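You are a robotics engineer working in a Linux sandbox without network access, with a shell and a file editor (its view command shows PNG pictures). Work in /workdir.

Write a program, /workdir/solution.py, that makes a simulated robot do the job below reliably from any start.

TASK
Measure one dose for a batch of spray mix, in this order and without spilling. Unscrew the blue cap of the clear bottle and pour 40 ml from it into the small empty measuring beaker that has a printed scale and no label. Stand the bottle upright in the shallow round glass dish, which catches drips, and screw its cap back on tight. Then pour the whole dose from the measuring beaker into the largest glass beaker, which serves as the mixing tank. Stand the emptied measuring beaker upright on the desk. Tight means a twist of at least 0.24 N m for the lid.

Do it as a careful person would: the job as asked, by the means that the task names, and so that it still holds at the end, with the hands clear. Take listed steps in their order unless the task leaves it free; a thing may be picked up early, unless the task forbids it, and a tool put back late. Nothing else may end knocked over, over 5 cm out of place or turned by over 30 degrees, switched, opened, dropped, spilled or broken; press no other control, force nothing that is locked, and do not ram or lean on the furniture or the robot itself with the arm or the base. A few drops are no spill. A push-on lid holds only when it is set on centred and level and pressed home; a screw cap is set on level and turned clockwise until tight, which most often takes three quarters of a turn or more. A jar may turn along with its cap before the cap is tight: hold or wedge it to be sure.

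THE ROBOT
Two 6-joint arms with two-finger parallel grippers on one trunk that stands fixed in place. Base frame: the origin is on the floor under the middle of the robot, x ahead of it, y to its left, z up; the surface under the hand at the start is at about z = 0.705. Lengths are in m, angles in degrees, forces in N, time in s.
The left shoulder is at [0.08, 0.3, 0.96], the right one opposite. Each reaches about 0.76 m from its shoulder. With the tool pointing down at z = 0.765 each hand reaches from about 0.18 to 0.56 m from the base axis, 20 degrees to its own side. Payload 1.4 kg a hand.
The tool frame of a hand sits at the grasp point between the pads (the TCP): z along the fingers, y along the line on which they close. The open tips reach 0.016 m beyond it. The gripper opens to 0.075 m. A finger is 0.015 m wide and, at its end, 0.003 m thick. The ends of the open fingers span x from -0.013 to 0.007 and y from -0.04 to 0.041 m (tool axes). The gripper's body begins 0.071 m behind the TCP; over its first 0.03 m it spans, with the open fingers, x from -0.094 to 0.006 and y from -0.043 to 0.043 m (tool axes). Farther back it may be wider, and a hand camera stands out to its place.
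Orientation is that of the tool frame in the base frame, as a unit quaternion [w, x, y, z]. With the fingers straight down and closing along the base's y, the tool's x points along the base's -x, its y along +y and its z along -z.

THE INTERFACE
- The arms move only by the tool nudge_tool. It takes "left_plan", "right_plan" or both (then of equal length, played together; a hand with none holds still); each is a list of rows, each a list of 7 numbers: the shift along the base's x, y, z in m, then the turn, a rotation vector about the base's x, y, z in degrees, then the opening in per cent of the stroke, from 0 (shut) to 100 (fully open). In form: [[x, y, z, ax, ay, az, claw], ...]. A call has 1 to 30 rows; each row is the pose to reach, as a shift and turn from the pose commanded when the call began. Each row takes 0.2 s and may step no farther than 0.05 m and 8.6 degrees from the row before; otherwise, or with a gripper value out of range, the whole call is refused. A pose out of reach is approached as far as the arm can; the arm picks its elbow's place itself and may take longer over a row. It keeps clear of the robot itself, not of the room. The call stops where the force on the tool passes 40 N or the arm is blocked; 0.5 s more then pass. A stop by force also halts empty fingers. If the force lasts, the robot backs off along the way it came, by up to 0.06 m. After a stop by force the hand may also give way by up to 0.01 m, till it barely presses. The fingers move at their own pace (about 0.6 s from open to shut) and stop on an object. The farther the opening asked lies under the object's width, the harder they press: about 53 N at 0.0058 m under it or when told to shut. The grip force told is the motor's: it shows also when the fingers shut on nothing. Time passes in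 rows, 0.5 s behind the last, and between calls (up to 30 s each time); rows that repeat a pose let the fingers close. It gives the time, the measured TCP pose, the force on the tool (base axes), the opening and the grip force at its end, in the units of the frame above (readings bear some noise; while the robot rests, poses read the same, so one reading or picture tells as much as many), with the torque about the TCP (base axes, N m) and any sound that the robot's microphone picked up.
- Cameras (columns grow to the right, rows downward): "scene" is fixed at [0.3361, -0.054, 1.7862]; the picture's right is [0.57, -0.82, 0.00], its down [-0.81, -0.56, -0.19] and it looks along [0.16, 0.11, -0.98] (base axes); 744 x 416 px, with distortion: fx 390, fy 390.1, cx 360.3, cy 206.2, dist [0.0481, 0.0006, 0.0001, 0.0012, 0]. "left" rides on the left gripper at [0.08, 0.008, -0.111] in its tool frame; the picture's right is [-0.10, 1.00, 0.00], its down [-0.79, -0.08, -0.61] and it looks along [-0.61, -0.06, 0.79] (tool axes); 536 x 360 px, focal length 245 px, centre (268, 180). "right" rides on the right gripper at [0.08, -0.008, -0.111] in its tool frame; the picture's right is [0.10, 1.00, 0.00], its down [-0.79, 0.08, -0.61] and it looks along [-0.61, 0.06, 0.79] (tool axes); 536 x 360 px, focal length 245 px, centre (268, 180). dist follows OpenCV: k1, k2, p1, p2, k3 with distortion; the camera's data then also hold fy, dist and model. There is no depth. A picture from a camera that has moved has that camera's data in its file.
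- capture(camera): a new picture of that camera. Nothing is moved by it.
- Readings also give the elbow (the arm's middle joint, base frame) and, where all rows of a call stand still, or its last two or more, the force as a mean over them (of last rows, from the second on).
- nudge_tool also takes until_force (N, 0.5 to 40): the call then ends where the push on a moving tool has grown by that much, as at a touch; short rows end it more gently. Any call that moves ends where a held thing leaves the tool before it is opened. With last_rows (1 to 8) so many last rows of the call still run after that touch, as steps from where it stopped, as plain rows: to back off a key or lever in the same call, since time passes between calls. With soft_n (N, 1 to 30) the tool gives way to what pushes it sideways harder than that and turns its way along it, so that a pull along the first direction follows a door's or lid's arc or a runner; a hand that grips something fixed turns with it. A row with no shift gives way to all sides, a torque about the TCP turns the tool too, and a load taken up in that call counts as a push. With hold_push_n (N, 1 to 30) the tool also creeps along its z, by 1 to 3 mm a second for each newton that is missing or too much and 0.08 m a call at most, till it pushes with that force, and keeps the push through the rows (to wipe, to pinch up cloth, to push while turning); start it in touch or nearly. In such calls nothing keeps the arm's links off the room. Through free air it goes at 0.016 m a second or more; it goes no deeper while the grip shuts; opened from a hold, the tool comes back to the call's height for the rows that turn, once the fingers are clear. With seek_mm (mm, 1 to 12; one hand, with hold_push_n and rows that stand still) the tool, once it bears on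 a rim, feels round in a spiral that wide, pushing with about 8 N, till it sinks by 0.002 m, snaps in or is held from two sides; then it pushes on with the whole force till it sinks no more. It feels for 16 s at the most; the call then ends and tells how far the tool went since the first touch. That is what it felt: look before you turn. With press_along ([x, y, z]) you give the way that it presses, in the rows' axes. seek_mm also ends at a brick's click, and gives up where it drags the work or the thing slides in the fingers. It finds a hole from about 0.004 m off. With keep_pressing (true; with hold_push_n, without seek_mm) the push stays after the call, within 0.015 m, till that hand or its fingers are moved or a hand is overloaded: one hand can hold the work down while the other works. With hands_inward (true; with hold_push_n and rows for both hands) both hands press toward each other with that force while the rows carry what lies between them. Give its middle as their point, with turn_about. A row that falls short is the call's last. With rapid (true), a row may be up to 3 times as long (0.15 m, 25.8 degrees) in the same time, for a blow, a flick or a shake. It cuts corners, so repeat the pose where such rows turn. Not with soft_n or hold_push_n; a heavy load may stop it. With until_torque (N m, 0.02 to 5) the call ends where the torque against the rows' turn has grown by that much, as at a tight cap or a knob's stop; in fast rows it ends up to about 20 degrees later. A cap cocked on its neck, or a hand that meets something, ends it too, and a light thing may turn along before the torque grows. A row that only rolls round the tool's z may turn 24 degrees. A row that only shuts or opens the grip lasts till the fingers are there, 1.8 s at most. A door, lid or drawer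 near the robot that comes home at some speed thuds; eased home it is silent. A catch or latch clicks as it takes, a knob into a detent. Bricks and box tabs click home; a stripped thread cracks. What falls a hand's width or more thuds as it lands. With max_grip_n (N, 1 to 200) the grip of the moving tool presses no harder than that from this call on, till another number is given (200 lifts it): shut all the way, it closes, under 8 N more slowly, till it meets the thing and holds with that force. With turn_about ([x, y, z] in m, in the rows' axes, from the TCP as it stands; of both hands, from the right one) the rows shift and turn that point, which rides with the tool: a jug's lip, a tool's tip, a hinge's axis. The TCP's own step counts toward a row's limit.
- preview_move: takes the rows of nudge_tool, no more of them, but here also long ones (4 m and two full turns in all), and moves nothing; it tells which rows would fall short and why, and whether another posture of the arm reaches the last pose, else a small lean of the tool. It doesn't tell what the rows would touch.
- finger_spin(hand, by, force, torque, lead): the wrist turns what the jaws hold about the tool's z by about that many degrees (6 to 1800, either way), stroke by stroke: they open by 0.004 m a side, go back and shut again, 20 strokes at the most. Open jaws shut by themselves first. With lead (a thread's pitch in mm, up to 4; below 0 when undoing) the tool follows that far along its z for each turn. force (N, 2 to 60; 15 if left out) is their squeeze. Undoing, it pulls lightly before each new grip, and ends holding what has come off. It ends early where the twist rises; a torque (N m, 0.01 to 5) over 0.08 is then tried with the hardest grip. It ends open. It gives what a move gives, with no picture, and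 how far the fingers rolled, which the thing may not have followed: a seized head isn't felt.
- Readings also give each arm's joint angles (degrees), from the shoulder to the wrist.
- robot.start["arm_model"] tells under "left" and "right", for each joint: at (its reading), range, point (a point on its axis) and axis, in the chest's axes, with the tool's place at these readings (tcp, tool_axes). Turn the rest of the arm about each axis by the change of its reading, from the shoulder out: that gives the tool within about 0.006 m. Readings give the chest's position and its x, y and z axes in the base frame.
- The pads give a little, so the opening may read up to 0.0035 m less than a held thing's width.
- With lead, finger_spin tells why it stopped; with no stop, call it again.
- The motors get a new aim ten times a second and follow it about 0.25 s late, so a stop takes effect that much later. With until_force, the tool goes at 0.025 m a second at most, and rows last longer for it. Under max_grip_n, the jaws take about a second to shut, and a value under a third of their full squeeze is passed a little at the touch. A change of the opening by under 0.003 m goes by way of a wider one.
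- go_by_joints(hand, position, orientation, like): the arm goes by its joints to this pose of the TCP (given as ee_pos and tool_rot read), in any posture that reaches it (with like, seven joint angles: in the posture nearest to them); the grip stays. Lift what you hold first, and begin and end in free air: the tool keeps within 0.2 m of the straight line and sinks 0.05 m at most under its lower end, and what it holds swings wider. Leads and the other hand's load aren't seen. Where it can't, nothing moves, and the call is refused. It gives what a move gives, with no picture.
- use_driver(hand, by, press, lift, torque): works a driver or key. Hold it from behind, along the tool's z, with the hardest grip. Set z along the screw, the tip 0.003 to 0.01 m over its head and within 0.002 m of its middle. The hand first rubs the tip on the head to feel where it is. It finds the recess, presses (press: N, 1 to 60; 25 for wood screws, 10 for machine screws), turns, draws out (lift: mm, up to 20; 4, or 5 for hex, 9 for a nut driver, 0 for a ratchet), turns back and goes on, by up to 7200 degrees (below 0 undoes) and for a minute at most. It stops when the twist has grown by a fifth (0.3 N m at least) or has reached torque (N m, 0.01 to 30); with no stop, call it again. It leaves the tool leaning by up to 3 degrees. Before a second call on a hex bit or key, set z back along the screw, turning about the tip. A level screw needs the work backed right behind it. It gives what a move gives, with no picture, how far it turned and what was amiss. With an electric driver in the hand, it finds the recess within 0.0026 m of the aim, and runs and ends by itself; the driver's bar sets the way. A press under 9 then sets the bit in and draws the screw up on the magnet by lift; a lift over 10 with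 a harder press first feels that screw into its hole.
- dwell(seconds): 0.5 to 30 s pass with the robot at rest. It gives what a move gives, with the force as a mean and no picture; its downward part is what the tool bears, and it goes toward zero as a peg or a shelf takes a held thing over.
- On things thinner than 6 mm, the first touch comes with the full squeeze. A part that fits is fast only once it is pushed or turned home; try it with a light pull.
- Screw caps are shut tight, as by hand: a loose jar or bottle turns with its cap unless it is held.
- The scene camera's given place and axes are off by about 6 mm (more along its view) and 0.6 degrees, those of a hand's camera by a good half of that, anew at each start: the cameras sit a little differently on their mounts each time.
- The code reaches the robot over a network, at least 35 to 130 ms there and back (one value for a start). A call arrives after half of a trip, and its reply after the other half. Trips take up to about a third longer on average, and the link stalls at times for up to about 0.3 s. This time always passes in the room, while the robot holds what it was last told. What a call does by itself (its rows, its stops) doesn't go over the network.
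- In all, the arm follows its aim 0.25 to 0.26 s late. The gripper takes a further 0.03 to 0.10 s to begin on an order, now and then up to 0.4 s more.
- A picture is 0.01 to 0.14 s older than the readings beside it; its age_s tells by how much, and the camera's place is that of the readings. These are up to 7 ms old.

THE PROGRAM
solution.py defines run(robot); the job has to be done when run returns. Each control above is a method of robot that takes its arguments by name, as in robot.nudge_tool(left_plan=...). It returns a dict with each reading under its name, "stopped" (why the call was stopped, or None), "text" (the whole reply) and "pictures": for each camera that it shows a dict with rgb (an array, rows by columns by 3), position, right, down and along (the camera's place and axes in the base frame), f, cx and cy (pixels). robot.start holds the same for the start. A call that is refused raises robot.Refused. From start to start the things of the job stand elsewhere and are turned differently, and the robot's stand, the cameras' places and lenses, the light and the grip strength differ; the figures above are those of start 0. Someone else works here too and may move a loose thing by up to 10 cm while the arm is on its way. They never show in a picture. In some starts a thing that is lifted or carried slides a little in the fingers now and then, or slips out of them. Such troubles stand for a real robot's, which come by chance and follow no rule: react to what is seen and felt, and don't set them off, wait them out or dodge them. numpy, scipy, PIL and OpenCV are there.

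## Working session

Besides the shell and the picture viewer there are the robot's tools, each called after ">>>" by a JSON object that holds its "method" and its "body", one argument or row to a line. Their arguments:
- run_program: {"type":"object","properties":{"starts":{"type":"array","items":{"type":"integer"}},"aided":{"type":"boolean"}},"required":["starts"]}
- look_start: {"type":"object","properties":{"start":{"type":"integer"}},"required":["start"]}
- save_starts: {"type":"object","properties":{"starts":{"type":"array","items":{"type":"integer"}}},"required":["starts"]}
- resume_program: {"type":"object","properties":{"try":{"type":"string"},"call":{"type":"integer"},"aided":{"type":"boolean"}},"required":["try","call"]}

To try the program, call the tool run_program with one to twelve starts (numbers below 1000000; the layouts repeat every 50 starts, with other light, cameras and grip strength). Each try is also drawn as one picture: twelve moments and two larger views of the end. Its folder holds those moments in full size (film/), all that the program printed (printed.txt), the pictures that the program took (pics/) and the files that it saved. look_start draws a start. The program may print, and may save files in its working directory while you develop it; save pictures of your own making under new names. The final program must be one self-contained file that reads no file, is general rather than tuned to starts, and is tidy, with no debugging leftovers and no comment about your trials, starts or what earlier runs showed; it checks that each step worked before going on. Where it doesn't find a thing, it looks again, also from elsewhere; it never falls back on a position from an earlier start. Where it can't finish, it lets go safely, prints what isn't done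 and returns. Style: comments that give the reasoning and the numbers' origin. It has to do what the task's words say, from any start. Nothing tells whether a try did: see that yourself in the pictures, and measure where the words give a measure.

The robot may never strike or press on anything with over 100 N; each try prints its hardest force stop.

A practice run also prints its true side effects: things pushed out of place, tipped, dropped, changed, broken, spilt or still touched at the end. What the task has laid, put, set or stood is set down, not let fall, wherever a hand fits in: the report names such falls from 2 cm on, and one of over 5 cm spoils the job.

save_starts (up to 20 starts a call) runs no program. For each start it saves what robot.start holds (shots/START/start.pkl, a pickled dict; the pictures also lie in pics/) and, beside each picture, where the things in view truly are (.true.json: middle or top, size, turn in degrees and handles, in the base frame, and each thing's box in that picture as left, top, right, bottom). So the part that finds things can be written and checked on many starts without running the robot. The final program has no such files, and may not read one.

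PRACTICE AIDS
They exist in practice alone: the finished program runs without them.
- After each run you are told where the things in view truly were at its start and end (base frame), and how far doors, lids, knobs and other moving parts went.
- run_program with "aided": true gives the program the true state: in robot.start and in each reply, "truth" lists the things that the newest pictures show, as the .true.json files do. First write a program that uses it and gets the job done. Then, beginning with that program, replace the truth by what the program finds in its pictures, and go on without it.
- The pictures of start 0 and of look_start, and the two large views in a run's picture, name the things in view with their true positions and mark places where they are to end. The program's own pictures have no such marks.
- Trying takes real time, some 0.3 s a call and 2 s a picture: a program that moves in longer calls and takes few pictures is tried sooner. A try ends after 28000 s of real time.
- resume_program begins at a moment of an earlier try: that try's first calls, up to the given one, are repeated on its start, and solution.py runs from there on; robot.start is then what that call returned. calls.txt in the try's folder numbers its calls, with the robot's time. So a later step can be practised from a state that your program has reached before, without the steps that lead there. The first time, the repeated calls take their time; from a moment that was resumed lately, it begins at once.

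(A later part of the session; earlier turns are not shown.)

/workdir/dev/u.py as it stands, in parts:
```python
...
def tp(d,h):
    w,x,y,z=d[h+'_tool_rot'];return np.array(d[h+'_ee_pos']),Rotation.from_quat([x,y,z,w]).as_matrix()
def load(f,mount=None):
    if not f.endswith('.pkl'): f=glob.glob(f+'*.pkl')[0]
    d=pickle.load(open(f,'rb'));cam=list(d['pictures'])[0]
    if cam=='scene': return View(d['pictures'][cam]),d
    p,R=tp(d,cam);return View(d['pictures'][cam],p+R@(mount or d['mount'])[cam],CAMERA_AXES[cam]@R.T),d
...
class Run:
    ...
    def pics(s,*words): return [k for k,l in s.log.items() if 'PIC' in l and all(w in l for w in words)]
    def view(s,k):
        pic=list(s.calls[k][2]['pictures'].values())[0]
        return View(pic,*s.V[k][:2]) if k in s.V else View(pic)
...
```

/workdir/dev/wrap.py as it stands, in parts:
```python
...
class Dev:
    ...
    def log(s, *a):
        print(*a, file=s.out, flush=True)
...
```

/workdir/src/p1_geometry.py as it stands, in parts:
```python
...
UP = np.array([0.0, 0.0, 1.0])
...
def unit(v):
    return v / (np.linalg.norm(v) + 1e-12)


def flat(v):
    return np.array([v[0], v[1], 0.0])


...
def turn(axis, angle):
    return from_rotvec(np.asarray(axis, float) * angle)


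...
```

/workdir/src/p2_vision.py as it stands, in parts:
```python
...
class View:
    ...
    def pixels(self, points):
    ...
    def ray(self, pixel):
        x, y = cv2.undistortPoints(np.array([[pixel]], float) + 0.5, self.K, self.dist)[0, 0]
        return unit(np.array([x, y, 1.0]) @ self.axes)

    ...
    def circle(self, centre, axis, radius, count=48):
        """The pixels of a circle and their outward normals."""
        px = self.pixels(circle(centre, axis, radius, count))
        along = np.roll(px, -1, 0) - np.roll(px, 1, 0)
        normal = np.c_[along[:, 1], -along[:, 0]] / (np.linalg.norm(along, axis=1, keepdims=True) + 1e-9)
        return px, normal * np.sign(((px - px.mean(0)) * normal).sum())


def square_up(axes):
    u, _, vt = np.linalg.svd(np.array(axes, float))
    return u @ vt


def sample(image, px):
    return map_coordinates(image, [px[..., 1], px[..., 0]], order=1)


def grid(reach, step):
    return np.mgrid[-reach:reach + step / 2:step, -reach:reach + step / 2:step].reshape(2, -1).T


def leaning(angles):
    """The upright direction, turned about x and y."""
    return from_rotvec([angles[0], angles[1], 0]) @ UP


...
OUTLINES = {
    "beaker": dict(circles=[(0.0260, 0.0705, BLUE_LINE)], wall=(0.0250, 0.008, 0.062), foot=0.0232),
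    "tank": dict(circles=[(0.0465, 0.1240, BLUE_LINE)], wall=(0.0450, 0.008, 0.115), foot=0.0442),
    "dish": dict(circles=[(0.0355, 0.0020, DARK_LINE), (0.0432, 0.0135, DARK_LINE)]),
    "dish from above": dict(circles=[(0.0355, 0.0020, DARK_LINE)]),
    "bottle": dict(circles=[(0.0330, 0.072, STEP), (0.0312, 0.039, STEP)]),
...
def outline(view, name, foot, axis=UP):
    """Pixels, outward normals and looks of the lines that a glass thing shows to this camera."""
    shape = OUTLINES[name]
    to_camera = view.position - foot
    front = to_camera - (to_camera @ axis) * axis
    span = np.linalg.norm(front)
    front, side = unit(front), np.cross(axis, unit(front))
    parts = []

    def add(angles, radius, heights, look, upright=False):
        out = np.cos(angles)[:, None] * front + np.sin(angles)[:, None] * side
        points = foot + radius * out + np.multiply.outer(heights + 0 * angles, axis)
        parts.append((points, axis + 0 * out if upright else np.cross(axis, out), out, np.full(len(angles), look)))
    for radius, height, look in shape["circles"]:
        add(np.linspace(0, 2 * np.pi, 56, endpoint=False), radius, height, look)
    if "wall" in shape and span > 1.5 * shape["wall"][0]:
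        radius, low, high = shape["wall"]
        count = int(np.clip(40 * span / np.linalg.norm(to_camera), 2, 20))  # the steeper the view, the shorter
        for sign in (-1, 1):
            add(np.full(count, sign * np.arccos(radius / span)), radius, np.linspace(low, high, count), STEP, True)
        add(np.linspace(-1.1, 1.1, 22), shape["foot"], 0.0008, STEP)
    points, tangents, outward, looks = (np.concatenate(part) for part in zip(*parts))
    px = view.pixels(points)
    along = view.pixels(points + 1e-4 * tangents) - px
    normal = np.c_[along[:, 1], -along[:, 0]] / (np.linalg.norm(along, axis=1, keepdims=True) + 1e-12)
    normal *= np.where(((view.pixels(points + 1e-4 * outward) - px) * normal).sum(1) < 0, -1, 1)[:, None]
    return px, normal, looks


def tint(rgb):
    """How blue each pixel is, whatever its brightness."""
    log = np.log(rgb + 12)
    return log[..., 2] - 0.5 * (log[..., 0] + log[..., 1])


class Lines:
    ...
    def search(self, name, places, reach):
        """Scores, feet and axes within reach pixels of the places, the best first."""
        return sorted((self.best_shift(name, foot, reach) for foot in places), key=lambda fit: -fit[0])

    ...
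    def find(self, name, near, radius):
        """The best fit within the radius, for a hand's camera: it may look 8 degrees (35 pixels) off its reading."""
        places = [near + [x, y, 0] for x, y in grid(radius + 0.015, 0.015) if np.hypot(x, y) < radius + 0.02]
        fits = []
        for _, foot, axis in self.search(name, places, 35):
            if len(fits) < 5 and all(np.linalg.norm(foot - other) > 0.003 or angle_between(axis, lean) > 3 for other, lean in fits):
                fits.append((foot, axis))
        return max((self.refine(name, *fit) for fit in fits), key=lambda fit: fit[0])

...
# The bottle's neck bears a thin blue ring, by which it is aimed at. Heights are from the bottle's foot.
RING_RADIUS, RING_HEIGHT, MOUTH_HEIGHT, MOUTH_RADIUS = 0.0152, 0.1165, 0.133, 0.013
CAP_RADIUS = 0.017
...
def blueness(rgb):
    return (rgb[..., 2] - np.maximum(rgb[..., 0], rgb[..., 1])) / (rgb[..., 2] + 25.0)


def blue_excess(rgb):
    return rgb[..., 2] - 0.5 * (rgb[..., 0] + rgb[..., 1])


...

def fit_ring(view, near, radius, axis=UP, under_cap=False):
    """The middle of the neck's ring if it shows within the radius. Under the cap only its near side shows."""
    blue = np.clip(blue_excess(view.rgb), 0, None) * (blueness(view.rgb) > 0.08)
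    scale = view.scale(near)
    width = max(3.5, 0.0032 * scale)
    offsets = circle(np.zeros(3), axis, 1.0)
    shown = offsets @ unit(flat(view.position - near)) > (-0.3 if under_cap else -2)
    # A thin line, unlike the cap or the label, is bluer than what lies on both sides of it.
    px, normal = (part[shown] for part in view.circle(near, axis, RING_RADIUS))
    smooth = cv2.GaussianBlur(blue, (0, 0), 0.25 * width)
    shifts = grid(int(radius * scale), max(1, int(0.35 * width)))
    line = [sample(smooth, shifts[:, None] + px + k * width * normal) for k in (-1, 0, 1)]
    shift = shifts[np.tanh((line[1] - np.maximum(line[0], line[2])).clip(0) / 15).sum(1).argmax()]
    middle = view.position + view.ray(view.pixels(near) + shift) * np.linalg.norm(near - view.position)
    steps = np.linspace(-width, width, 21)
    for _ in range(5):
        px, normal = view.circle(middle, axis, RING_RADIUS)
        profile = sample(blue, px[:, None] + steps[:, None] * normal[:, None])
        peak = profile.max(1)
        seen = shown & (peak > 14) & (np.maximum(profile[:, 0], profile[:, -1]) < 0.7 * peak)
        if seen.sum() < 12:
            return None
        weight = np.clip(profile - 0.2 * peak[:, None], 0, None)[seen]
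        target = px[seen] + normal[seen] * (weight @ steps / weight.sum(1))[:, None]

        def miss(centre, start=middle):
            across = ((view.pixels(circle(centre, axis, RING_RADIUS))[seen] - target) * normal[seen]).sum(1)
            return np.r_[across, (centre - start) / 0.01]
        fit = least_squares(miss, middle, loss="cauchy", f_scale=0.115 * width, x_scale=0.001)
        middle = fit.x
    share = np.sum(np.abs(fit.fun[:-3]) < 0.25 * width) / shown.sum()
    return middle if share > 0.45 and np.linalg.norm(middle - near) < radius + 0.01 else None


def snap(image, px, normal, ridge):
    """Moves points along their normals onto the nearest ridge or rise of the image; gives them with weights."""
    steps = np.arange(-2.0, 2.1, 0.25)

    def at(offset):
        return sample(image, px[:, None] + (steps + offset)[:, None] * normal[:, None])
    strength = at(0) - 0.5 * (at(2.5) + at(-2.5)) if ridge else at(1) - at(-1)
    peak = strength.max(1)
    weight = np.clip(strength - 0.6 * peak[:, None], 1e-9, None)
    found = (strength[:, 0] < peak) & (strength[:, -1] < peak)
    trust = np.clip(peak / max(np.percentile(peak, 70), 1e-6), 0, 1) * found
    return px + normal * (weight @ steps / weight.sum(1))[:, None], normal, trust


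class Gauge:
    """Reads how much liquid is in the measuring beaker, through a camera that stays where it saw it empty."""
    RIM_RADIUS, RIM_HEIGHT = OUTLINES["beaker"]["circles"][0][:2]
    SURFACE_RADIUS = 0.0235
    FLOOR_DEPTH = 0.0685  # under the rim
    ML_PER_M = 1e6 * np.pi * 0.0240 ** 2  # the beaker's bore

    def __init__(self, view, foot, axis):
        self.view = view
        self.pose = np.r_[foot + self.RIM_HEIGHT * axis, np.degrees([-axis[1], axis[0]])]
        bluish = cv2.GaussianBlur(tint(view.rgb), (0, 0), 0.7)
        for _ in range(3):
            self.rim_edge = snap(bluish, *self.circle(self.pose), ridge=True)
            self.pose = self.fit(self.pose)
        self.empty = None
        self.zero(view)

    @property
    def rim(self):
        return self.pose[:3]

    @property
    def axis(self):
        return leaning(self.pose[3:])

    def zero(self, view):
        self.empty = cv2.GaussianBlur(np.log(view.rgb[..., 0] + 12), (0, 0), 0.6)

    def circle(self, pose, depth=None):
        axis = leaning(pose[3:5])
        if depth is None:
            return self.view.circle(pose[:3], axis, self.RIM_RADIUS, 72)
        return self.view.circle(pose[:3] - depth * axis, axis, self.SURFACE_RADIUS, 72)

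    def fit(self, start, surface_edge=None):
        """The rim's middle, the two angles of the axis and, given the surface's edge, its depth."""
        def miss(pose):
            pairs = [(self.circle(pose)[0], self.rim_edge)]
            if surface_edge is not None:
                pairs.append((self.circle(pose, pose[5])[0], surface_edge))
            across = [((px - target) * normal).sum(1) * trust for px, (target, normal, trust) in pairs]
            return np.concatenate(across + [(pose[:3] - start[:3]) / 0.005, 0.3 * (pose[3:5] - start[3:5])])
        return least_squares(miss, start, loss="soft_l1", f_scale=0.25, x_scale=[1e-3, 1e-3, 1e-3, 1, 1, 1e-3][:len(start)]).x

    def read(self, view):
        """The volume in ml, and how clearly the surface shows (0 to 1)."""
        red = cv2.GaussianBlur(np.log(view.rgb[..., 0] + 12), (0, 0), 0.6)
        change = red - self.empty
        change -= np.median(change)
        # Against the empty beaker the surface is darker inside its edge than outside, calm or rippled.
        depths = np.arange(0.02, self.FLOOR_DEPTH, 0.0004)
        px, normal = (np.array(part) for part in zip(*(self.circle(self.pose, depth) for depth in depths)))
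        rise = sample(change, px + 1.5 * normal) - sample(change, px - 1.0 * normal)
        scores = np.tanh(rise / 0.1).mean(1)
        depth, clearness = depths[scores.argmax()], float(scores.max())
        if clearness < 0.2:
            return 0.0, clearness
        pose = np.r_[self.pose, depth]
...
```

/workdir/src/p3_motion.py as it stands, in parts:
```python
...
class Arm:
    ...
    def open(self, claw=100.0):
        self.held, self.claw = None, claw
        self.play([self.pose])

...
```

```bash
cd /workdir; cat dev/wrap.py dev/mk.sh dev/lg.sh dev/u.py dev/g1.py dev/g2.py dev/r1.py
```

```text
# ---- development wrapper
import sys as _sys, pickle as _pickle
REPLAY = globals().get("REPLAY")
_N = {"working methanol bottle": "B", "lid": "L", "one hundred millilitre beaker": "b", "petri dish": "D", "large beaker": "T"}
def _f(v, k=1000): return "(" + ",".join("%.0f" % (k * x) for x in v) + ")"
def _g(v): return "None" if v is None else "(" + ",".join("%.1f" % (1000 * x) for x in v) + ")"
class Dev:
    def __init__(s, robot, replay=None):
        s.robot, s.k, s.old, s.last, s.T, s.t = robot, 0, [], {}, {}, 0
        s.Refused = getattr(robot, "Refused", RuntimeError)
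        s.start = getattr(robot, "start", None)
        if replay:
            with open("/workdir/runs/%s/rec.pkl" % replay[0], "rb") as f:
                s.start = _pickle.load(f)
                while len(s.old) < replay[1]:
                    try: s.old.append(_pickle.load(f))
                    except EOFError: break
        s.f = open("rec.pkl" if robot is not None else "/dev/null", "wb")
        s.out = open("log.txt" if robot is not None else "/workdir/dev/replay.txt", "w")
        s.views = open("views.pkl" if robot is not None else "/workdir/runs/%s/views.pkl" % replay[0], "wb")
        _pickle.dump(s.start, s.f)
    def log(s, *a):
        print(*a, file=s.out, flush=True)
    def chain(s):
        f, names = _sys._getframe(2), []
        while f:
            n = f.f_code.co_name
            if n not in ("run", "<module>", "play", "follow", "call", "<lambda>", "look", "<listcomp>", "wrapped") and "self" in f.f_locals and type(f.f_locals["self"]).__name__ in ("Job", "Arm", "Desk"): names.append(n)
            f = f.f_back
        return ">".join(names[::-1])
    def __getattr__(s, name):
        def call(**kw):
            if s.k < len(s.old):
                n, _, r = s.old[s.k]
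                assert n == name, ("replay differs", s.k, n, name)
            elif s.robot is None:
                raise SystemExit("end of replay")
            else:
                r = getattr(s.robot, name)(**kw)
            s.k += 1
            _pickle.dump((name, kw, r), s.f); s.f.flush()
            s.t = r.get("time", s.t)
            line = "%d t%.0f %s " % (s.k, s.t, s.chain())
            if name == "capture": line += "PIC " + kw["camera"]
            for h in ("left", "right"):
                if h + "_plan" in kw:
                    rows = kw[h + "_plan"]
                    line += "%s%d d%s r%s c%.0f ->%s F%s M%s o%.1f " % (h[0].upper(), len(rows), _f(rows[-1][:3]), _f(rows[-1][3:6], 1), rows[-1][6], _f(r[h + "_ee_pos"]), _f(r[h + "_ft_force"], 1), _f(r[h + "_torque"], 100), 1000 * r[h + "_opening"])
            line += " ".join("%s=%s" % kv for kv in kw.items() if not kv[0].endswith("_plan") and kv[0] != "camera")
            if r.get("stopped"): line += " STOP:" + str(r["stopped"])
            extra = [l for l in r["text"].split("\n") if l.strip() and not l.startswith(("time", "left_", "right_", "chest", "left joints", "right joints", "taken"))]
            if extra: line += " TXT:" + " ".join(extra)[:200]
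            for t in r.get("truth") or []:
                k = _N.get(t["name"])
                if k:
                    s.T[k] = t
                    v = np.r_[1000 * np.array(t["centre"]), t.get("tilt", 0) or 0, (t.get("yaw", 0) or 0) / 3]
                    if k not in s.last or np.abs(v - s.last[k]).max() > 1.01:
                        s.last[k] = v; line += " |%s%s t%.0f y%.0f" % (k, _f(v[:3], 1), v[3], 3 * v[4])
            s.log(line)
            return r
        return call
def _spy(owner, name, show):
    inner = owner[name] if isinstance(owner, dict) else getattr(owner, name)
    def wrapped(*a, **kw):
        out = inner(*a, **kw)
        try: DEV.log("    %s %s" % (name, show(out, *a, **kw)))
        except Exception as e: DEV.log("    %s ?%r" % (name, e))
        return out
    if isinstance(owner, dict): owner[name] = wrapped
    else: setattr(owner, name, wrapped)
_spy(globals(), "fit_ring", lambda o, v, near, *a, **k: "near%s -> %s" % (_g(near), _g(o)))
_spy(globals(), "fit_cap", lambda o, v, near, *a, **k: "near%s -> %s" % (_g(near), _g(o)))
_spy(Lines, "find", lambda o, s, name, near, r: "%s near%s r%.2f -> %.2f %s axis%s" % (name, _f(near), r, o[0], _g(o[1]), _f(o[2][:2], 57)))
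_spy(Lines, "bottle_axis", lambda o, *a: _f(o[:2], 57))
_spy(Gauge, "read", lambda o, *a: str(np.round(o, 2)))
_spy(Job, "survey", lambda o, j: str({k: _f(v[:2]) for k, v in j.feet.items()}) + " front %.3f back %.3f cams %s %s" % (j.desk.front, j.desk.back, _g(j.left.camera), _g(j.right.camera)))
_spy(Job, "plan_station", lambda o, j: "%s %.0f %.0f" % (_f(j.station[0][:2]), *j.station[1:]))
_spy(Job, "off_seat", lambda o, *a: _g(o))
_spy(Job, "recover", lambda o, j, t: "TROUBLE " + str(t))
def _keep(o, arm):
    _pickle.dump((DEV.k, o.position, o.axes, arm.pose, arm.held and (arm.held.name, arm.held.foot, arm.held.axis)), DEV.views); DEV.views.flush()
_look = Arm.look
def look(self):
    o = _look(self); _keep(o, self); return o
Arm.look = look
_job_run = run
def run(robot):
    global DEV
    DEV = Dev(robot, REPLAY)
    _job_run(DEV)
#!/bin/bash
# mk.sh [folder call] : dev build;  extra patches in dev/extra.py
cd /workdir
cat src/p1*.py src/p2*.py src/p3*.py src/p4*.py > solution.py
[ -n "$1" ] && echo "REPLAY = ('$1', $2)" >> solution.py
[ -f dev/extra.py ] && cat dev/extra.py >> solution.py
cat dev/wrap.py >> solution.py
python -c "compile(open('solution.py').read(),'s','exec')"
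#!/bin/bash
# lg.sh run from to [width]: compact log between first match of from and first later match of to
awk -v a="$2" -v b="$3" '$0~a{f=1} f&&$0~b&&n++>0{exit} f' /workdir/runs/$1/log.txt | grep -v " PIC \(left\|right\)$" | sed -E 's/^([0-9]+ t[0-9]+ )[a-z_]+>/\1/; s/ near\([^)]*\)//; s/ TXT:(.{0,70})[^|]*/ TXT:\1/' | awk '/^    /{sub(/^ +/,""); printf " {%s}",$0;next} {printf "\n%s",$0}' | cut -c1-${4:-230}; echo
import sys,pickle,glob,time
for _f in ('p1_geometry','p2_vision'): exec(compile(open('/workdir/src/%s.py'%_f).read(),_f,'exec'))
np.set_printoptions(precision=1,suppress=True,linewidth=200)
N=dict(beaker="one hundred millilitre beaker", dish="petri dish", tank="large beaker",bottle="working methanol bottle",cap="lid")
def tp(d,h):
    w,x,y,z=d[h+'_tool_rot'];return np.array(d[h+'_ee_pos']),Rotation.from_quat([x,y,z,w]).as_matrix()
def load(f,mount=None):
    if not f.endswith('.pkl'): f=glob.glob(f+'*.pkl')[0]
    d=pickle.load(open(f,'rb'));cam=list(d['pictures'])[0]
    if cam=='scene': return View(d['pictures'][cam]),d
    p,R=tp(d,cam);return View(d['pictures'][cam],p+R@(mount or d['mount'])[cam],CAMERA_AXES[cam]@R.T),d
def true(d,k): return np.array(d['T'][N[k]]['centre'])
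def look_at(v,c,size=(240,330),scale=0.00033):
    a=unit(c-v.position);r=unit(np.cross(a,UP));u=np.cross(r,a)
    X,Y=np.meshgrid(np.arange(size[0])-size[0]/2,size[1]/2-np.arange(size[1]))
    px=v.pixels(c+scale*(X[...,None]*r+Y[...,None]*u)).astype(np.float32)
    return cv2.remap(v.rgb,px[...,0],px[...,1],cv2.INTER_CUBIC).clip(0,255).astype(np.uint8)[...,::-1].copy()
def sheet(ims,cols):
    while len(ims)%cols: ims.append(ims[0]*0)
    cv2.imwrite('/workdir/pics/z.png',np.vstack([np.hstack(ims[i:i+cols]) for i in range(0,len(ims),cols)]))
class Run:
    def __init__(s,name):
        f=open('/workdir/runs/%s/rec.pkl'%name,'rb');s.start=pickle.load(f);s.calls=[None];s.V={};s.name=name
        try:
            while True: s.calls.append(pickle.load(f))
        except (EOFError,pickle.UnpicklingError): pass
        try:
            f=open('/workdir/runs/%s/views.pkl'%name,'rb')
            while True: k,*r=pickle.load(f);s.V[k]=r
        except (EOFError,FileNotFoundError): pass
        s.log={int(l.split()[0]):l for l in open('/workdir/runs/%s/log.txt'%name) if l[0].isdigit()}
    def pics(s,*words): return [k for k,l in s.log.items() if 'PIC' in l and all(w in l for w in words)]
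    def view(s,k):
        pic=list(s.calls[k][2]['pictures'].values())[0]
        return View(pic,*s.V[k][:2]) if k in s.V else View(pic)
    def true(s,k,name):
        for j in range(k,0,-1):
            for t in s.calls[j][2].get('truth') or []:
                if t['name']==N[name]: return np.array(t['centre'])
    def raw(s,k,scale=1.0):
        im=s.view(k).rgb.astype(np.uint8)[...,::-1]
        im=cv2.resize(im[::-1,::-1] if k in s.V else im,None,fx=scale,fy=scale,interpolation=cv2.INTER_AREA)
        return tag(im,k)
def tag(im,t):
    im=im.copy();cv2.putText(im,str(t),(3,12),0,0.45,(0,255,255),1);return im
def crop(v,c,half=70,z=3,img=None,pts=()):
    u,w=np.round(v.pixels(c)).astype(int)
    im=np.pad(v.rgb if img is None else img,((200,200),(200,200),(0,0)))[w+200-half:w+200+half,u+200-half:u+200+half]
    im=cv2.resize(im.clip(0,255).astype(np.uint8)[...,::-1],None,fx=z,fy=z,interpolation=cv2.INTER_CUBIC)
    for p,col in pts:
        for x,y in p: cv2.circle(im,(int((x-u+half+.5)*z),int((y-w+half+.5)*z)),1,col,-1)
    return im[::-1,::-1].copy()
def grey(a,k): return np.dstack([128+k*(a-np.median(a))]*3)
from u import *
class G2:
    RIM_RADIUS,RIM_HEIGHT=0.026,0.0705
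    def __init__(s,view,foot,axis,rs=.0235):
        s.view=view;s.rs=rs
        s.pose=np.r_[foot+s.RIM_HEIGHT*axis,np.degrees([-axis[1],axis[0]])]
        bl=cv2.GaussianBlur(tint(view.rgb),(0,0),.7)
        for _ in range(3): s.rim_edge=snap(bl,*s.circle(s.pose),ridge=True);s.pose=s.fit(s.pose)
        lg=np.log(view.rgb+12);red=cv2.GaussianBlur(lg[...,0]-lg[...,1],(0,0),.7)
        depths=np.arange(.015,.068,.0004)
        px,normal=(np.array(p) for p in zip(*(s.circle(s.pose,d) for d in depths)))
        rise=sample(red,px+1.8*normal)-sample(red,px-1.5*normal)
        sc=np.tanh(rise/.03).mean(1);s.d0=depths[sc.argmax()];s.sc=sc.max();s.rise=np.median(rise[sc.argmax()]);s.p0=s.pose
        p=np.r_[s.pose,s.d0,rs]
        for _ in range(3): s.edge=snap(red,*s.circle(p,p[5]),ridge=False);p=s.fit(p,s.edge)
        s.p=p
    def circle(s,pose,depth=None):
        ax=leaning(pose[3:5])
        return s.view.circle(pose[:3],ax,s.RIM_RADIUS,72) if depth is None else s.view.circle(pose[:3]-depth*ax,ax,pose[6] if len(pose)>6 else s.rs,72)
    def fit(s,start,edge=None):
        def miss(p):
            pairs=[(s.circle(p)[0],s.rim_edge)]+([(s.circle(p,p[5])[0],edge)] if edge is not None else [])
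            return np.concatenate([((px-t)*n).sum(1)*w for px,(t,n,w) in pairs]+[(p[:3]-start[:3])/.005,.3*(p[3:5]-start[3:5]),(p[6:]-s.rs)*FIX])
        return least_squares(miss,start,loss='soft_l1',f_scale=.25,x_scale=[1e-3]*3+[1,1,1e-3,1e-3][:len(start)-3]).x
FIX=0
if __name__=='__main__':
  for n,ks in (('010_start7',(63,100,104,110,112,114)),('010_start12',(66,70,83,107,111,113,115,118,120,122)),('010_start0',(116,120,122,124,126,128,130,132,135,137))):
    r=Run(n)
    for k in ks:
        v=r.view(k);t=on_desk(r.true(k,'beaker'));t0=time.time();sc,f,ax=Lines(v).find('beaker',t+[.008,-.005,0],.03);g=G2(v,f,ax)
        up=swing(leaning(g.p[3:5]),UP);rim=v.position+up@(g.p[:3]-v.position)
        print(n[4:],k,'%.2f'%sc,(f-t)*1000,ax[:2]*57,'| calm %.2f %.3f d0 %.1f d %.2f rs %.2f'%(g.sc,g.rise,g.d0*1000,g.p[5]*1000,g.p[6]*1000),g.p[3:5],'derot',(rim-t-.0705*UP)*1000,'%.1fs'%(time.time()-t0))
from g1 import *
def wet(v0,v,g):
    # high-passed change on the beaker's floor and lower half
    a,b=(np.log(x.rgb.mean(2)+12) for x in (v0,v));d=b-a;d=cv2.GaussianBlur(d,(0,0),.7)-cv2.GaussianBlur(d,(0,0),3)
    ax=leaning(g.p0[3:5]);pts=np.vstack([circle(g.p0[:3]-dep*ax,ax,r,24) for dep in (.068,.064,.06) for r in (.005,.01,.015,.02)])
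    x=sample(d,v.pixels(pts));lg=np.log(v.rgb+12)-np.log(v0.rgb+12)
    px=v.pixels(pts)
    return np.mean(np.abs(x)),np.median(sample(lg[...,0],px))-np.median(lg[...,0]),np.median(sample(tint(v.rgb)-tint(v0.rgb),px))
for n in ('010_start7','010_start12','010_start0'):
    r=Run(n);ks=r.pics('meter');kr=r.pics('pour_dose>check_bottle')[0];axis=r.V[kr][3][2];v0=r.view(ks[0]-2);prev=v0
    sc,f,ax=Lines(v0).find('beaker',on_desk(r.true(ks[0],'beaker')),.02);print(n);t00=None
    for k in ks:
        d=r.calls[k-1][2];p,R=tp(d,'right');v=r.view(k);g=G2(v,*Lines(v).refine('beaker',f,ax)[1:])
        tt=[t['tilt'] for t in d['truth'] if 'bottle' in t['name']]
        vol=49+(42.97-(g.p[5]+g.p[6]-.0234)*1000)*1.76
        print(k,'t%.1f read %.2f true %s'%(d['time'],angle_between(R@axis,UP),tt[:1]),'V %.1f rs %.1f'%(vol,g.p[6]*1000) if g.sc>.45 else '-','wet %.3f %.3f %.3f'%wet(v0,v,g),'prev %.3f'%wet(prev,v,g)[0]);prev=v
from u import *
RO,TH=.0168,.0016
def fit_ring2(view, near, radius, axis=UP, under_cap=False):
    blue = np.clip(blue_excess(view.rgb), 0, None) * (blueness(view.rgb) > 0.08)
    scale = view.scale(near)
    width = max(3.5, 0.0032 * scale)
    offsets = circle(np.zeros(3), axis, 1.0)
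    shown = offsets @ unit(flat(view.position - near)) > (-0.3 if under_cap else -2)
    px, normal = (part[shown] for part in view.circle(near, axis, RING_RADIUS))
    smooth = cv2.GaussianBlur(blue, (0, 0), 0.25 * width)
    shifts = grid(int(radius * scale), max(1, int(0.35 * width)))
    line = [sample(smooth, shifts[:, None] + px + k * width * normal) for k in (-1, 0, 1)]
    shift = shifts[np.tanh((line[1] - np.maximum(line[0], line[2])).clip(0) / 15).sum(1).argmax()]
    start = view.position + view.ray(view.pixels(near) + shift) * np.linalg.norm(near - view.position)
    across=unit(np.cross(axis,near-view.position));fit=np.r_[start,0.]
    def edge(v):
        a=turn(across,v[3]);px=[view.pixels(v[:3]+(RO*offsets+z*axis)@a.T) for z in (-TH/2,TH/2)]
        m=(px[0]+px[1])/2;al=np.roll(m,-1,0)-np.roll(m,1,0);n=np.c_[al[:,1],-al[:,0]]/np.linalg.norm(al,axis=1,keepdims=True)
        n*=np.sign(((m-m.mean(0))*n).sum())
        return m+n*np.abs(((px[0]-m)*n).sum(1))[:,None],n
    steps=np.linspace(-1.1*width,.9*width,25);ex=blue_excess(view.rgb)
    for _ in range(6):
        px,normal=edge(fit)
        prof=sample(ex,px[:,None]+steps[:,None]*normal[:,None]);bl=sample(blue,px[:,None]+steps[:,None]*normal[:,None])
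        top=bl.argmax(1);peak=prof[np.arange(48),top];out=prof[:,-3:].mean(1)
        seen=shown&(bl.max(1)>14)&(bl[:,-1]<.5*bl.max(1))&(peak-out>14)
        if seen.sum()<12: return None
        share=np.clip((prof-out[:,None])/np.maximum(peak-out,1)[:,None],0,1);share[np.arange(25)<top[:,None]]=1
        off=steps[0]+(steps[1]-steps[0])*(np.minimum.accumulate(share,1).sum(1)-.5)
        target=(px+normal*off[:,None])[seen]
        res=least_squares(lambda v:np.r_[((edge(v)[0][seen]-target)*normal[seen]).sum(1),(v[:3]-fit[:3])/.01,v[3]/12],fit,loss='cauchy',f_scale=.115*width,x_scale=[.001]*3+[1])
        fit=res.x
    share=np.sum(np.abs(res.fun[:-4])<.25*width)/shown.sum()
    fit_ring2.info=(fit[3],share)
    return fit[:3] if share>.45 else None
if __name__=='__main__':
  for n in ('010_start0','010_start7','010_start12'):
    r=Run(n);print(n)
    for k in r.pics('uncap>regrip')[-2:]+r.pics('pull_cap')+r.pics('seat_cap')[1:][-4:]:
        v=r.view(k);p,R=r.V[k][2];t=r.true(k,'cap');b=r.true(k,'bottle');h=unit(flat(R[:,2]));Q=np.array([h,np.cross(UP,h),UP])
        cap=fit_cap(v,p-.004*UP,.04,CAP_ALONE);near=(p-.006*UP if cap is None else cap)+np.r_[0,0,b[2]+.0505-t[2]]
        x=fit_ring2(v,near,.012,under_cap=True);tr=Q@(b+.0505*UP-t)*1000
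        print(k,r.log[k].split()[2].split('>')[1],tr,None if x is None else (Q@(x-p)*1000,'minus truth',Q@(x-p)*1000-tr,np.array(fit_ring2.info)))
```

```bash
cd /workdir; cat dev/mock.py; ls runs; nproc; cat dev/u1.py
```

```text
"""Kinematic mock: checks planning and flow for all layouts, with perfect vision."""
import sys,pickle,time,traceback
import numpy as np
for _f in ('p1_geometry','p2_vision','p3_motion','p4_job'): exec(compile(open('/workdir/src/%s.py'%_f).read(),_f,'exec'))
N=dict(beaker="one hundred millilitre beaker", dish="petri dish", tank="large beaker",bottle="working methanol bottle")
LAY=pickle.load(open('/workdir/dev/lay.pk','rb'))
class Mock:
    class Refused(Exception): pass
    def __init__(s,T):
        s.T={k:v.copy() for k,v in T.items()};s.t=0;s.calls=0;s.pics=0;s.minspare=99;s.vol=0;s.low={}
        s.cmd={h:(np.array([.4,-.3*sd,.885]),tool_frame(0,0)) for h,sd in SIDE.items()};s.at=dict(s.cmd);s.op={h:.075 for h in SIDE};s.hold={h:None for h in SIDE}
        s.twist=0;s.capfree=False;s.start=s.reply();s.start['pictures']={h:None for h in SIDE}
    def reply(s,stopped=None):
        r=dict(stopped=stopped,time=s.t)
        for h in SIDE:
            x,y,z,w=Rotation.from_matrix(s.at[h][1]).as_quat();r[h+'_ee_pos']=list(s.at[h][0]);r[h+'_tool_rot']=[w,x,y,z];r[h+'_opening']=s.op[h]
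        return r
    def capture(s,camera): s.pics+=1;return {'pictures':{camera:None}}
    def ring(s):
        if s.hold['right']: p,R=s.at['right'];return p+R@(s.hold['right'][1]+RING_HEIGHT*s.hold['right'][2])
        return s.T['bottle']+RING_HEIGHT*UP
    def nudge_tool(s,**kw):
        s.calls+=1;stop=None
        for h in SIDE:
            rows=kw.get(h+'_plan')
            if not rows: continue
            assert len(rows)<=30;p0,R0=prev=s.cmd[h]
            for r in rows:
                pose=(p0+r[:3],from_rotvec(r[3:6])@R0)
                assert strides(prev,pose,.05,8.6)<=1,('row too long',r)
                q=joints_for(h,*pose);sp=-99 if q is None else np.min([q-JOINT_LOW,JOINT_HIGH-q]);s.minspare=min(s.minspare,sp)
                if h=='left' and s.hold[h] and s.hold[h][0]=='cap' and not s.capfree:
                    s.twist+=rotvec(pose[1]@prev[1].T)[2]
                    if s.twist<0 and 'until_torque' in kw: s.twist=0;stop='torque';pose=prev;break
                prev=pose;s.t+=.2
            s.cmd[h]=prev;p,R=prev;p=p.copy()
            if 'seek_mm' in kw: p=p+(s.ring()-p-R@s.job.seat[0]);s.cmd[h]=(p,R);s.capfree=False
            elif s.hold[h] and s.hold[h][0]=='cap' and s.twist>290 and rows[-1][2]>.02: s.capfree=True
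            if s.hold[h] and s.hold[h][0]!='cap':
                f=p+R@s.hold[h][1];fl=DESK+(.004 if apart(f,s.T['dish'])<.012 or s.job.in_dish and s.hold[h][0]=='bottle' else 0);p[2]+=max(0,fl-f[2]);s.T[s.hold[h][0]]=p+R@s.hold[h][1]
                if s.job.in_dish and h=='right': s.T['dish']=on_desk(f)
            s.at[h]=(p,R);c=rows[-1][6]
            if c>0: s.hold[h]=None;s.op[h]=.075*c/100
            elif not s.hold[h]:
                s.t+=.8
                n='bottle' if h=='right' else 'cap' if apart(p,s.T['bottle'])<.02 else 'beaker'
                s.op[h]=WIDTHS[n]-.002;s.hold[h]=(n,(s.T.get(n,p)-p)@R,UP@R)
            if h=='right' and s.hold[h]: s.vol=max(s.vol,6.5*(angle_between(R@s.hold[h][2],UP)-85))
        s.t+=.5
        return s.reply(stop)
M=None
class FV:
    def __init__(s,*a): pass
class FL:
    def __init__(s,v): pass
    def bottle_axis(s,n): return UP
    def find(s,name,near,r): return (.6 if apart(near,M.T[name])<r+.01 else 0),M.T[name].copy(),UP
class FG(Gauge):
    def __init__(s,v,foot,axis): s.pose=np.r_[foot+s.RIM_HEIGHT*UP,0,0]
    def zero(s,v): pass
    def read(s,v): return (M.vol if M.vol>8 else 0),.6
View,Lines,Gauge=FV,FL,FG
camera_place=lambda h,p: CAMERA_PLACE[h]
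fit_cap=lambda v,near,r,shape,axis=UP: M.ring()+CAP_TIGHT*UP
fit_ring=lambda v,near,r,axis=UP,under_cap=False: M.ring()
def survey(self):
    for arm in (self.left,self.right): arm.follow([self.aside(arm)])
    self.feet.update({k:v.copy() for k,v in M.T0.items()});places=np.array(list(self.feet.values()))
    self.desk.back=max(M.T0['beaker'][0]+.15,places[:,0].max()+.075);self.desk.wall=min(Desk.WALL_Y,places[:,1].min()-.28);self.desk.front=M.T0['beaker'][0]-.15
Job.survey=survey
def ffa(self,view,name,near=None): self.feet[name]=M.T[name].copy()
Job.find_from_above=ffa
_init=Job.__init__
def init(self,r): _init(self,r);r.job=self
Job.__init__=init
_roomiest=roomiest;LOG=[]
def roomiest(options,room,**kw):
    t=time.time();o=_roomiest(options,room,**kw);who=sys._getframe(1).f_code.co_qualname.replace('Job.','').replace('.<locals>','').replace('Desk.','')
    LOG.append((who,None if o is None else room(o),time.time()-t,o));return o
def one(T0,T=None,verbose=False):
    global M
    M=Mock(T or T0);M.T0=T0;LOG.clear();import io,contextlib;out=io.StringIO();t=time.time()
    with contextlib.redirect_stdout(out):
        try: run(M)
        except Exception: print(traceback.format_exc()[-700:])
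    worst={}
    for w,r,dt,o in LOG:
        if r is not None and not w.endswith('.room'): worst[w]=min(worst.get(w,1),r)
    st=M.job.station
    txt=out.getvalue().replace('The job is done.','').replace(' ml are in the measuring beaker','ml').replace('\n',' ')
    return txt,'t%.0f c%d p%d cpu%.0f spare%.0f'%(M.t,M.calls,M.pics,time.time()-t,M.minspare)+(' W(%.2f,%.2f) drag%.2f'%(*st[0][:2],apart(st[0],T0['dish'])) if st else '')+' '+' '.join('%s:%.0f'%(w,r*1000) for w,r in worst.items() if r<.02)
def layout(s): return {k:on_desk(LAY[s][n]['centre']) for k,n in N.items()}
if __name__=='__main__':
    for s in map(int,sys.argv[1:]) if sys.argv[1:] else range(20): print(s,*one(layout(s)),flush=True)
002_start1
003_start7
004_start7
005_start7
006_start7
007_start7
008_start7
009_start52
009_start55
009_start58
009_start59
009_start62
009_start64
009_start65
009_start67
009_start68
009_start69
010_start0
010_start12
010_start18
010_start7
2
from u import *
f1=lambda v: None if v is None else np.round(v*1000,1)
for dd in sorted(glob.glob('../runs/009_start*')):
    st=pickle.load(open(dd+'/start.pkl','rb'));t0=time.time()
    mount={h:camera_place(h,[st['pictures'][h],pickle.load(open(glob.glob(dd+f'/p00*_{h}_aside.pkl')[0],'rb'))['pictures'][h]]) for h in SIDE}
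    o=[]
    for k,tag in (('beaker','small'),('tank','large'),('dish','dish')):
        v,d=load(glob.glob(dd+f'/p*_{tag}.pkl')[0],mount);T=on_desk(true(d,k));t0=time.time();s,ft,ax=Lines(v).find(k,T,.04);o.append('%s %.2f %s %.1fs'%(k[0],s,np.round((ft-T)*1000),time.time()-t0))
    v,d=load(dd+'/p006',mount);c=fit_cap(v,true(d,'cap'),.12,CAP_WITH_RING);t0=time.time();ax=Lines(v).bottle_axis(c-CAP_TIGHT*UP)
    o.append('cap %s ax %s %.1fs'%(f1(c-true(d,'cap')),np.degrees(ax[:2]),time.time()-t0))
    v,d=load(dd+'/p002');b=blue_blobs(v,.837);o.append('scene '+str([np.round((p-true(d,'cap'))[:2]*1000).tolist() for p,_ in b]))
    print(dd[-2:],*o)
R7='../runs/007_start7/';R8='../runs/008_start7/'
for t in ('p021','p026','p029','p038','p047','p056','p066','p096','p099','p101'):
    v,d=load(R8+t);p,R=tp(d,'left');g=true(d,'bottle')+[0,0,.05];t0=time.time()
    r=fit_ring(v,g+[0,0,.003],.012,UP,True);r2=fit_ring(v,g,.012);c=fit_cap(v,true(d,'cap'),.03,CAP_ALONE)
    print(t,'near-half',f1(None if r is None else r-g),'in tool',f1(None if r is None else (r-p)@R),'full',f1(None if r2 is None else r2-g),'cap',f1(None if c is None else c-true(d,'cap')),'%.1fs'%(time.time()-t0))
v,d=load(R7+'p075');s,ft,ax=Lines(v).find('beaker',np.array([.45,-.02,DESK]),.02);G=Gauge(v,ft,ax);print(s,np.degrees(ax[:2]),G.pose*[1000,1000,1000,1,1])
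for f in sorted(glob.glob(R7+'p*left*.pkl'))[8:21]:
    v,d=load(f);t0=time.time();print(f[-17:-4],d['time'],'%.1f ml %.2f'%G.read(v),'%.2fs'%(time.time()-t0))
```

```bash
cd /workdir; cp -r src src_ctx4; python - <<'EOF'
import re
s=open('src/p2_vision.py').read()
# find
s=s.replace('''        """The best fit within the radius, for a hand's camera: it may look 8 degrees (35 pixels) off its reading."""''','''        """The best fit within the radius, for a hand's camera: it may look 10 degrees (45 pixels) off its reading."""''')
s=s.replace("self.search(name, places, 35)","self.search(name, places, 45)").replace("if len(fits) < 5 and","if len(fits) < 8 and")
# ring + gauge
i=s.index("def fit_ring(");j=s.index("def snap(")
ring='''def fit_ring(view, near, radius, axis=UP, under_cap=False):
    """The middle of the neck's ring if it shows within the radius. Under the cap only its near side shows."""
    excess = blue_excess(view.rgb)
    blue = np.clip(excess, 0, None) * (blueness(view.rgb) > 0.08)
    scale = view.scale(near)
    width = max(3.5, 0.0032 * scale)
    spokes = circle(np.zeros(3), axis, 1.0)
    shown = spokes @ unit(flat(view.position - near)) > (-0.3 if under_cap else -2)
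    # A thin line, unlike the cap or the label, is bluer than what lies on both sides of it.
    px, normal = (part[shown] for part in view.circle(near, axis, RING_RADIUS))
    smooth = cv2.GaussianBlur(blue, (0, 0), 0.25 * width)
    shifts = grid(int(radius * scale), max(1, int(0.35 * width)))
    line = [sample(smooth, shifts[:, None] + px + k * width * normal) for k in (-1, 0, 1)]
    shift = shifts[np.tanh((line[1] - np.maximum(line[0], line[2])).clip(0) / 15).sum(1).argmax()]
    pose = np.r_[view.position + view.ray(view.pixels(near) + shift) * np.linalg.norm(near - view.position), 0.0]
    across = unit(np.cross(axis, near - view.position))

    def outer_edge(v):
        """Its tilt toward the camera is left free, so that only its width tells its range."""
        tilt = turn(across, v[3])
        low, high = (view.pixels(v[:3] + (RING_OUTSIDE * spokes + z * axis) @ tilt.T) for z in (-0.0008, 0.0008))
        out = outward(low + high)
        return (low + high) / 2 + out * np.abs(((high - low) / 2 * out).sum(1))[:, None], out
    steps = np.linspace(-1.1 * width, 0.9 * width, 25)
    for _ in range(6):
        px, normal = outer_edge(pose)
        profile, masked = (sample(image, px[:, None] + steps[:, None] * normal[:, None]) for image in (excess, blue))
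        top = masked.argmax(1)
        outer = profile[:, -3:].mean(1)
        contrast = profile[np.arange(len(px)), top] - outer
        seen = shown & (masked.max(1) > 14) & (masked[:, -1] < 0.5 * masked.max(1)) & (contrast > 14)
        if seen.sum() < 12:
            return None
        share = np.clip((profile - outer[:, None]) / np.maximum(contrast, 1)[:, None], 0, 1)
        share[np.arange(len(steps)) < top[:, None]] = 1
        offset = steps[0] + (steps[1] - steps[0]) * (np.minimum.accumulate(share, 1).sum(1) - 0.5)
        target = px + normal * offset[:, None]

        def miss(v):
            return np.r_[((outer_edge(v)[0] - target) * normal).sum(1)[seen], (v[:3] - pose[:3]) / 0.01, v[3] / 12]
        fit = least_squares(miss, pose, loss="cauchy", f_scale=0.115 * width, x_scale=[0.001, 0.001, 0.001, 1])
        pose = fit.x
    share = np.sum(np.abs(fit.fun[:-4]) < 0.25 * width) / shown.sum()
    return pose[:3] if share > 0.45 and np.linalg.norm(pose[:3] - near) < radius + 0.01 else None


'''
s=s[:i]+ring+s[j:]
i=s.index("class Gauge:")
s=s[:i]+'''class Gauge:
    """Reads the measuring beaker in one picture, by how deep the liquid's surface lies under the rim."""
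    RIM_RADIUS, RIM_HEIGHT = OUTLINES["beaker"]["circles"][0][:2]
    SURFACE_RADIUS = 0.0234
    EMPTY_DEPTH, ML_PER_M = 0.0708, 1760.0  # the beaker's inside: its depth, and its bore of 47.3 mm

    def __init__(self, view, rim, axis):
        self.view = view
        self.pose = np.r_[rim, np.degrees([-axis[1], axis[0]])]
        bluish = cv2.GaussianBlur(tint(view.rgb), (0, 0), 0.7)
        for _ in range(3):
            self.rim_edge = snap(bluish, *self.rim_circle(self.pose), ridge=True)
            self.pose = self.fit(self.pose)
        self.rim, self.axis = self.pose[:3], leaning(self.pose[3:])
        # The liquid is faintly green: it takes more of the red than glass or a shadow does.
        self.red = cv2.GaussianBlur(np.log((view.rgb[..., 0] + 12) / (view.rgb[..., 1] + 12)), (0, 0), 0.7)

    def rim_circle(self, pose):
        return self.view.circle(pose[:3], leaning(pose[3:5]), self.RIM_RADIUS, 72)

    def surface_circle(self, pose):
        axis = leaning(pose[3:5])
        return self.view.circle(pose[:3] - pose[5] * axis, axis, pose[6], 72)

    def fit(self, start, surface_edge=None):
        """The rim's middle, the two angles of the axis and, given the surface's edge, its depth and radius."""
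        def miss(pose):
            pairs = [(self.rim_circle(pose)[0], self.rim_edge)]
            if surface_edge is not None:
                pairs.append((self.surface_circle(pose)[0], surface_edge))
            across = [((px - target) * normal).sum(1) * trust for px, (target, normal, trust) in pairs]
            return np.concatenate(across + [(pose[:3] - start[:3]) / 0.005, 0.3 * (pose[3:5] - start[3:5])])
        units = [0.001, 0.001, 0.001, 1, 1, 0.001, 0.001]
        return least_squares(miss, start, loss="soft_l1", f_scale=0.25, x_scale=units[:len(start)]).x

    def volume(self):
        """In ml; None where no calm surface shows, whose edge would be a clear step nearly all the way round."""
        poses = [np.r_[self.pose, depth, self.SURFACE_RADIUS] for depth in np.arange(0.015, 0.07, 0.0004)]
        px, normal = (np.array(part) for part in zip(*map(self.surface_circle, poses)))
        steps = np.tanh((sample(self.red, px + 1.8 * normal) - sample(self.red, px - 1.5 * normal)) / 0.03).mean(1)
        self.clearness = steps.max()
        if steps.max() < 0.45:
            return None
        pose = poses[steps.argmax()]
        for _ in range(3):
            pose = self.fit(pose, snap(self.red, *self.surface_circle(pose), ridge=False))
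        self.fitted = pose
        # The last ripples make the surface seem wider, and higher by as much.
        return (self.EMPTY_DEPTH - pose[5] - (pose[6] - self.SURFACE_RADIUS)) * self.ML_PER_M
'''
s=s.replace('''        px = self.pixels(circle(centre, axis, radius, count))
        along = np.roll(px, -1, 0) - np.roll(px, 1, 0)
        normal = np.c_[along[:, 1], -along[:, 0]] / (np.linalg.norm(along, axis=1, keepdims=True) + 1e-9)
        return px, normal * np.sign(((px - px.mean(0)) * normal).sum())
''','''        px = self.pixels(circle(centre, axis, radius, count))
        return px, outward(px)


def outward(loop):
    """The outward normals of a closed loop of pixels."""
    along = np.roll(loop, -1, 0) - np.roll(loop, 1, 0)
    normal = np.c_[along[:, 1], -along[:, 0]] / (np.linalg.norm(along, axis=1, keepdims=True) + 1e-9)
    return normal * np.sign(((loop - loop.mean(0)) * normal).sum())
''')
s=s.replace("points, tangents, outward, looks = (","points, tangents, outs, looks = (").replace("1e-4 * outward)","1e-4 * outs)")
s=s.replace("RING_RADIUS, RING_HEIGHT, MOUTH_HEIGHT, MOUTH_RADIUS = 0.0152, 0.1165, 0.133, 0.013","RING_RADIUS, RING_OUTSIDE, RING_HEIGHT = 0.0152, 0.0168, 0.1165\nMOUTH_RADIUS, MOUTH_HEIGHT = 0.013, 0.133")
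open('src/p2_vision.py','w').write(s)
EOF
cat > dev/t29.py <<'EOF'
from u import *
ns={};exec(open('/workdir/src_ctx4/p1_geometry.py').read()+open('/workdir/src_ctx4/p2_vision.py').read(),ns);old=ns['fit_ring']
import re
for n in ('010_start0','010_start7','010_start12'):
    r=Run(n);print(n);L=open('/workdir/runs/%s/log.txt'%n).read().split('\n')
    cnt=0
    for i,l in enumerate(L):
        if 'fit_ring near' in l and 'PIC' in L[i-1] and ('pour_dose' in L[i-1] or 'check_bottle' in L[i-1]):
            k=int(L[i-1].split()[0]);near=np.array(eval(re.search(r'near(\([^)]*\))',l).group(1)))/1000
            if 'meter' in L[i-1]:
                cnt+=1
                if cnt%4: continue
            kr=[j for j in r.pics('check_bottle') if j<=k][-1];ax=r.V[kr][3][2];d=r.calls[k-1][2];p,R=tp(d,'right')
            v=r.view(k);a=old(v,near,.035,R@ax);b=fit_ring(v,near,.035,R@ax)
            print(k,L[i-1].split()[2][-25:],None if a is None else (a-near)*1000,None if b is None else (b-near)*1000)
EOF
cd dev; python t29.py; python - <<'EOF'
import pickle
d=pickle.load(open('/workdir/dev/scenes.pk','rb'));print(type(d),len(d));x=d[0] if isinstance(d,list) else list(d.items())[0];print([type(y) for y in x]); 
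def sh(y,k=0):
    if isinstance(y,dict): return {a:sh(b,k+1) if k<1 else type(b).__name__ for a,b in list(y.items())[:5]}
    if isinstance(y,(list,tuple)): return [sh(z,k+1) for z in y[:3]]
    return type(y).__name__
print(sh(x))
EOF
```

```text
010_start0
85 dose>check_bottle_in_hand [-1.5  4.2  0.1] [-1.6  4.5 -0.7]
88 pour_dose [  0.4 -12.   -1.8] [  0.2 -11.2  -1.6]
90 pour_dose [-1.1  8.   0.8] [-1.2  7.7  0.8]
92 pour_dose [-0.   4.1 -1.5] [ 0.1  3.4 -1.6]
94 pour_dose [-0.5  4.5  0.7] [-0.6  4.3  0.9]
102 pour_dose>meter [-0.7  5.8  1.9] [-0.7  6.6  2.3]
110 pour_dose>meter [-0.8  6.   1.6] [-0.9  8.1  2.5]
118 pour_dose>meter [-1.  12.1  2.9] [-1.1 13.6  3.7]
126 pour_dose>meter [-0.5  3.   0.7] [-0.8  6.4  2.1]
135 pour_dose>meter [2.4 2.8 0.4] [2.1 6.  1.7]
<class 'list'> 34
[<class 'str'>, <class 'dict'>, <class 'dict'>]
['str', {'rgb': 'ndarray', 'position': 'ndarray', 'right': 'ndarray', 'down': 'ndarray', 'along': 'ndarray'}, {'beaker': 'ndarray', 'dish': 'ndarray', 'tank': 'ndarray', 'bottle': 'ndarray', 'cap': 'ndarray'}]Traceback (most recent call last):
  File "/workdir/dev/t29.py", line 13, in <module>
    kr=[j for j in r.pics('check_bottle') if j<=k][-1];ax=r.V[kr][3][2];d=r.calls[k-1][2];p,R=tp(d,'right')
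                                                                                              ~~^^^^^^^^^^^
  File "/workdir/dev/u.py", line 6, in tp
    w,x,y,z=d[h+'_tool_rot'];return np.array(d[h+'_ee_pos']),Rotation.from_quat([x,y,z,w]).as_matrix()
            ~^^^^^^^^^^^^^^^
KeyError: 'right_tool_rot'
```

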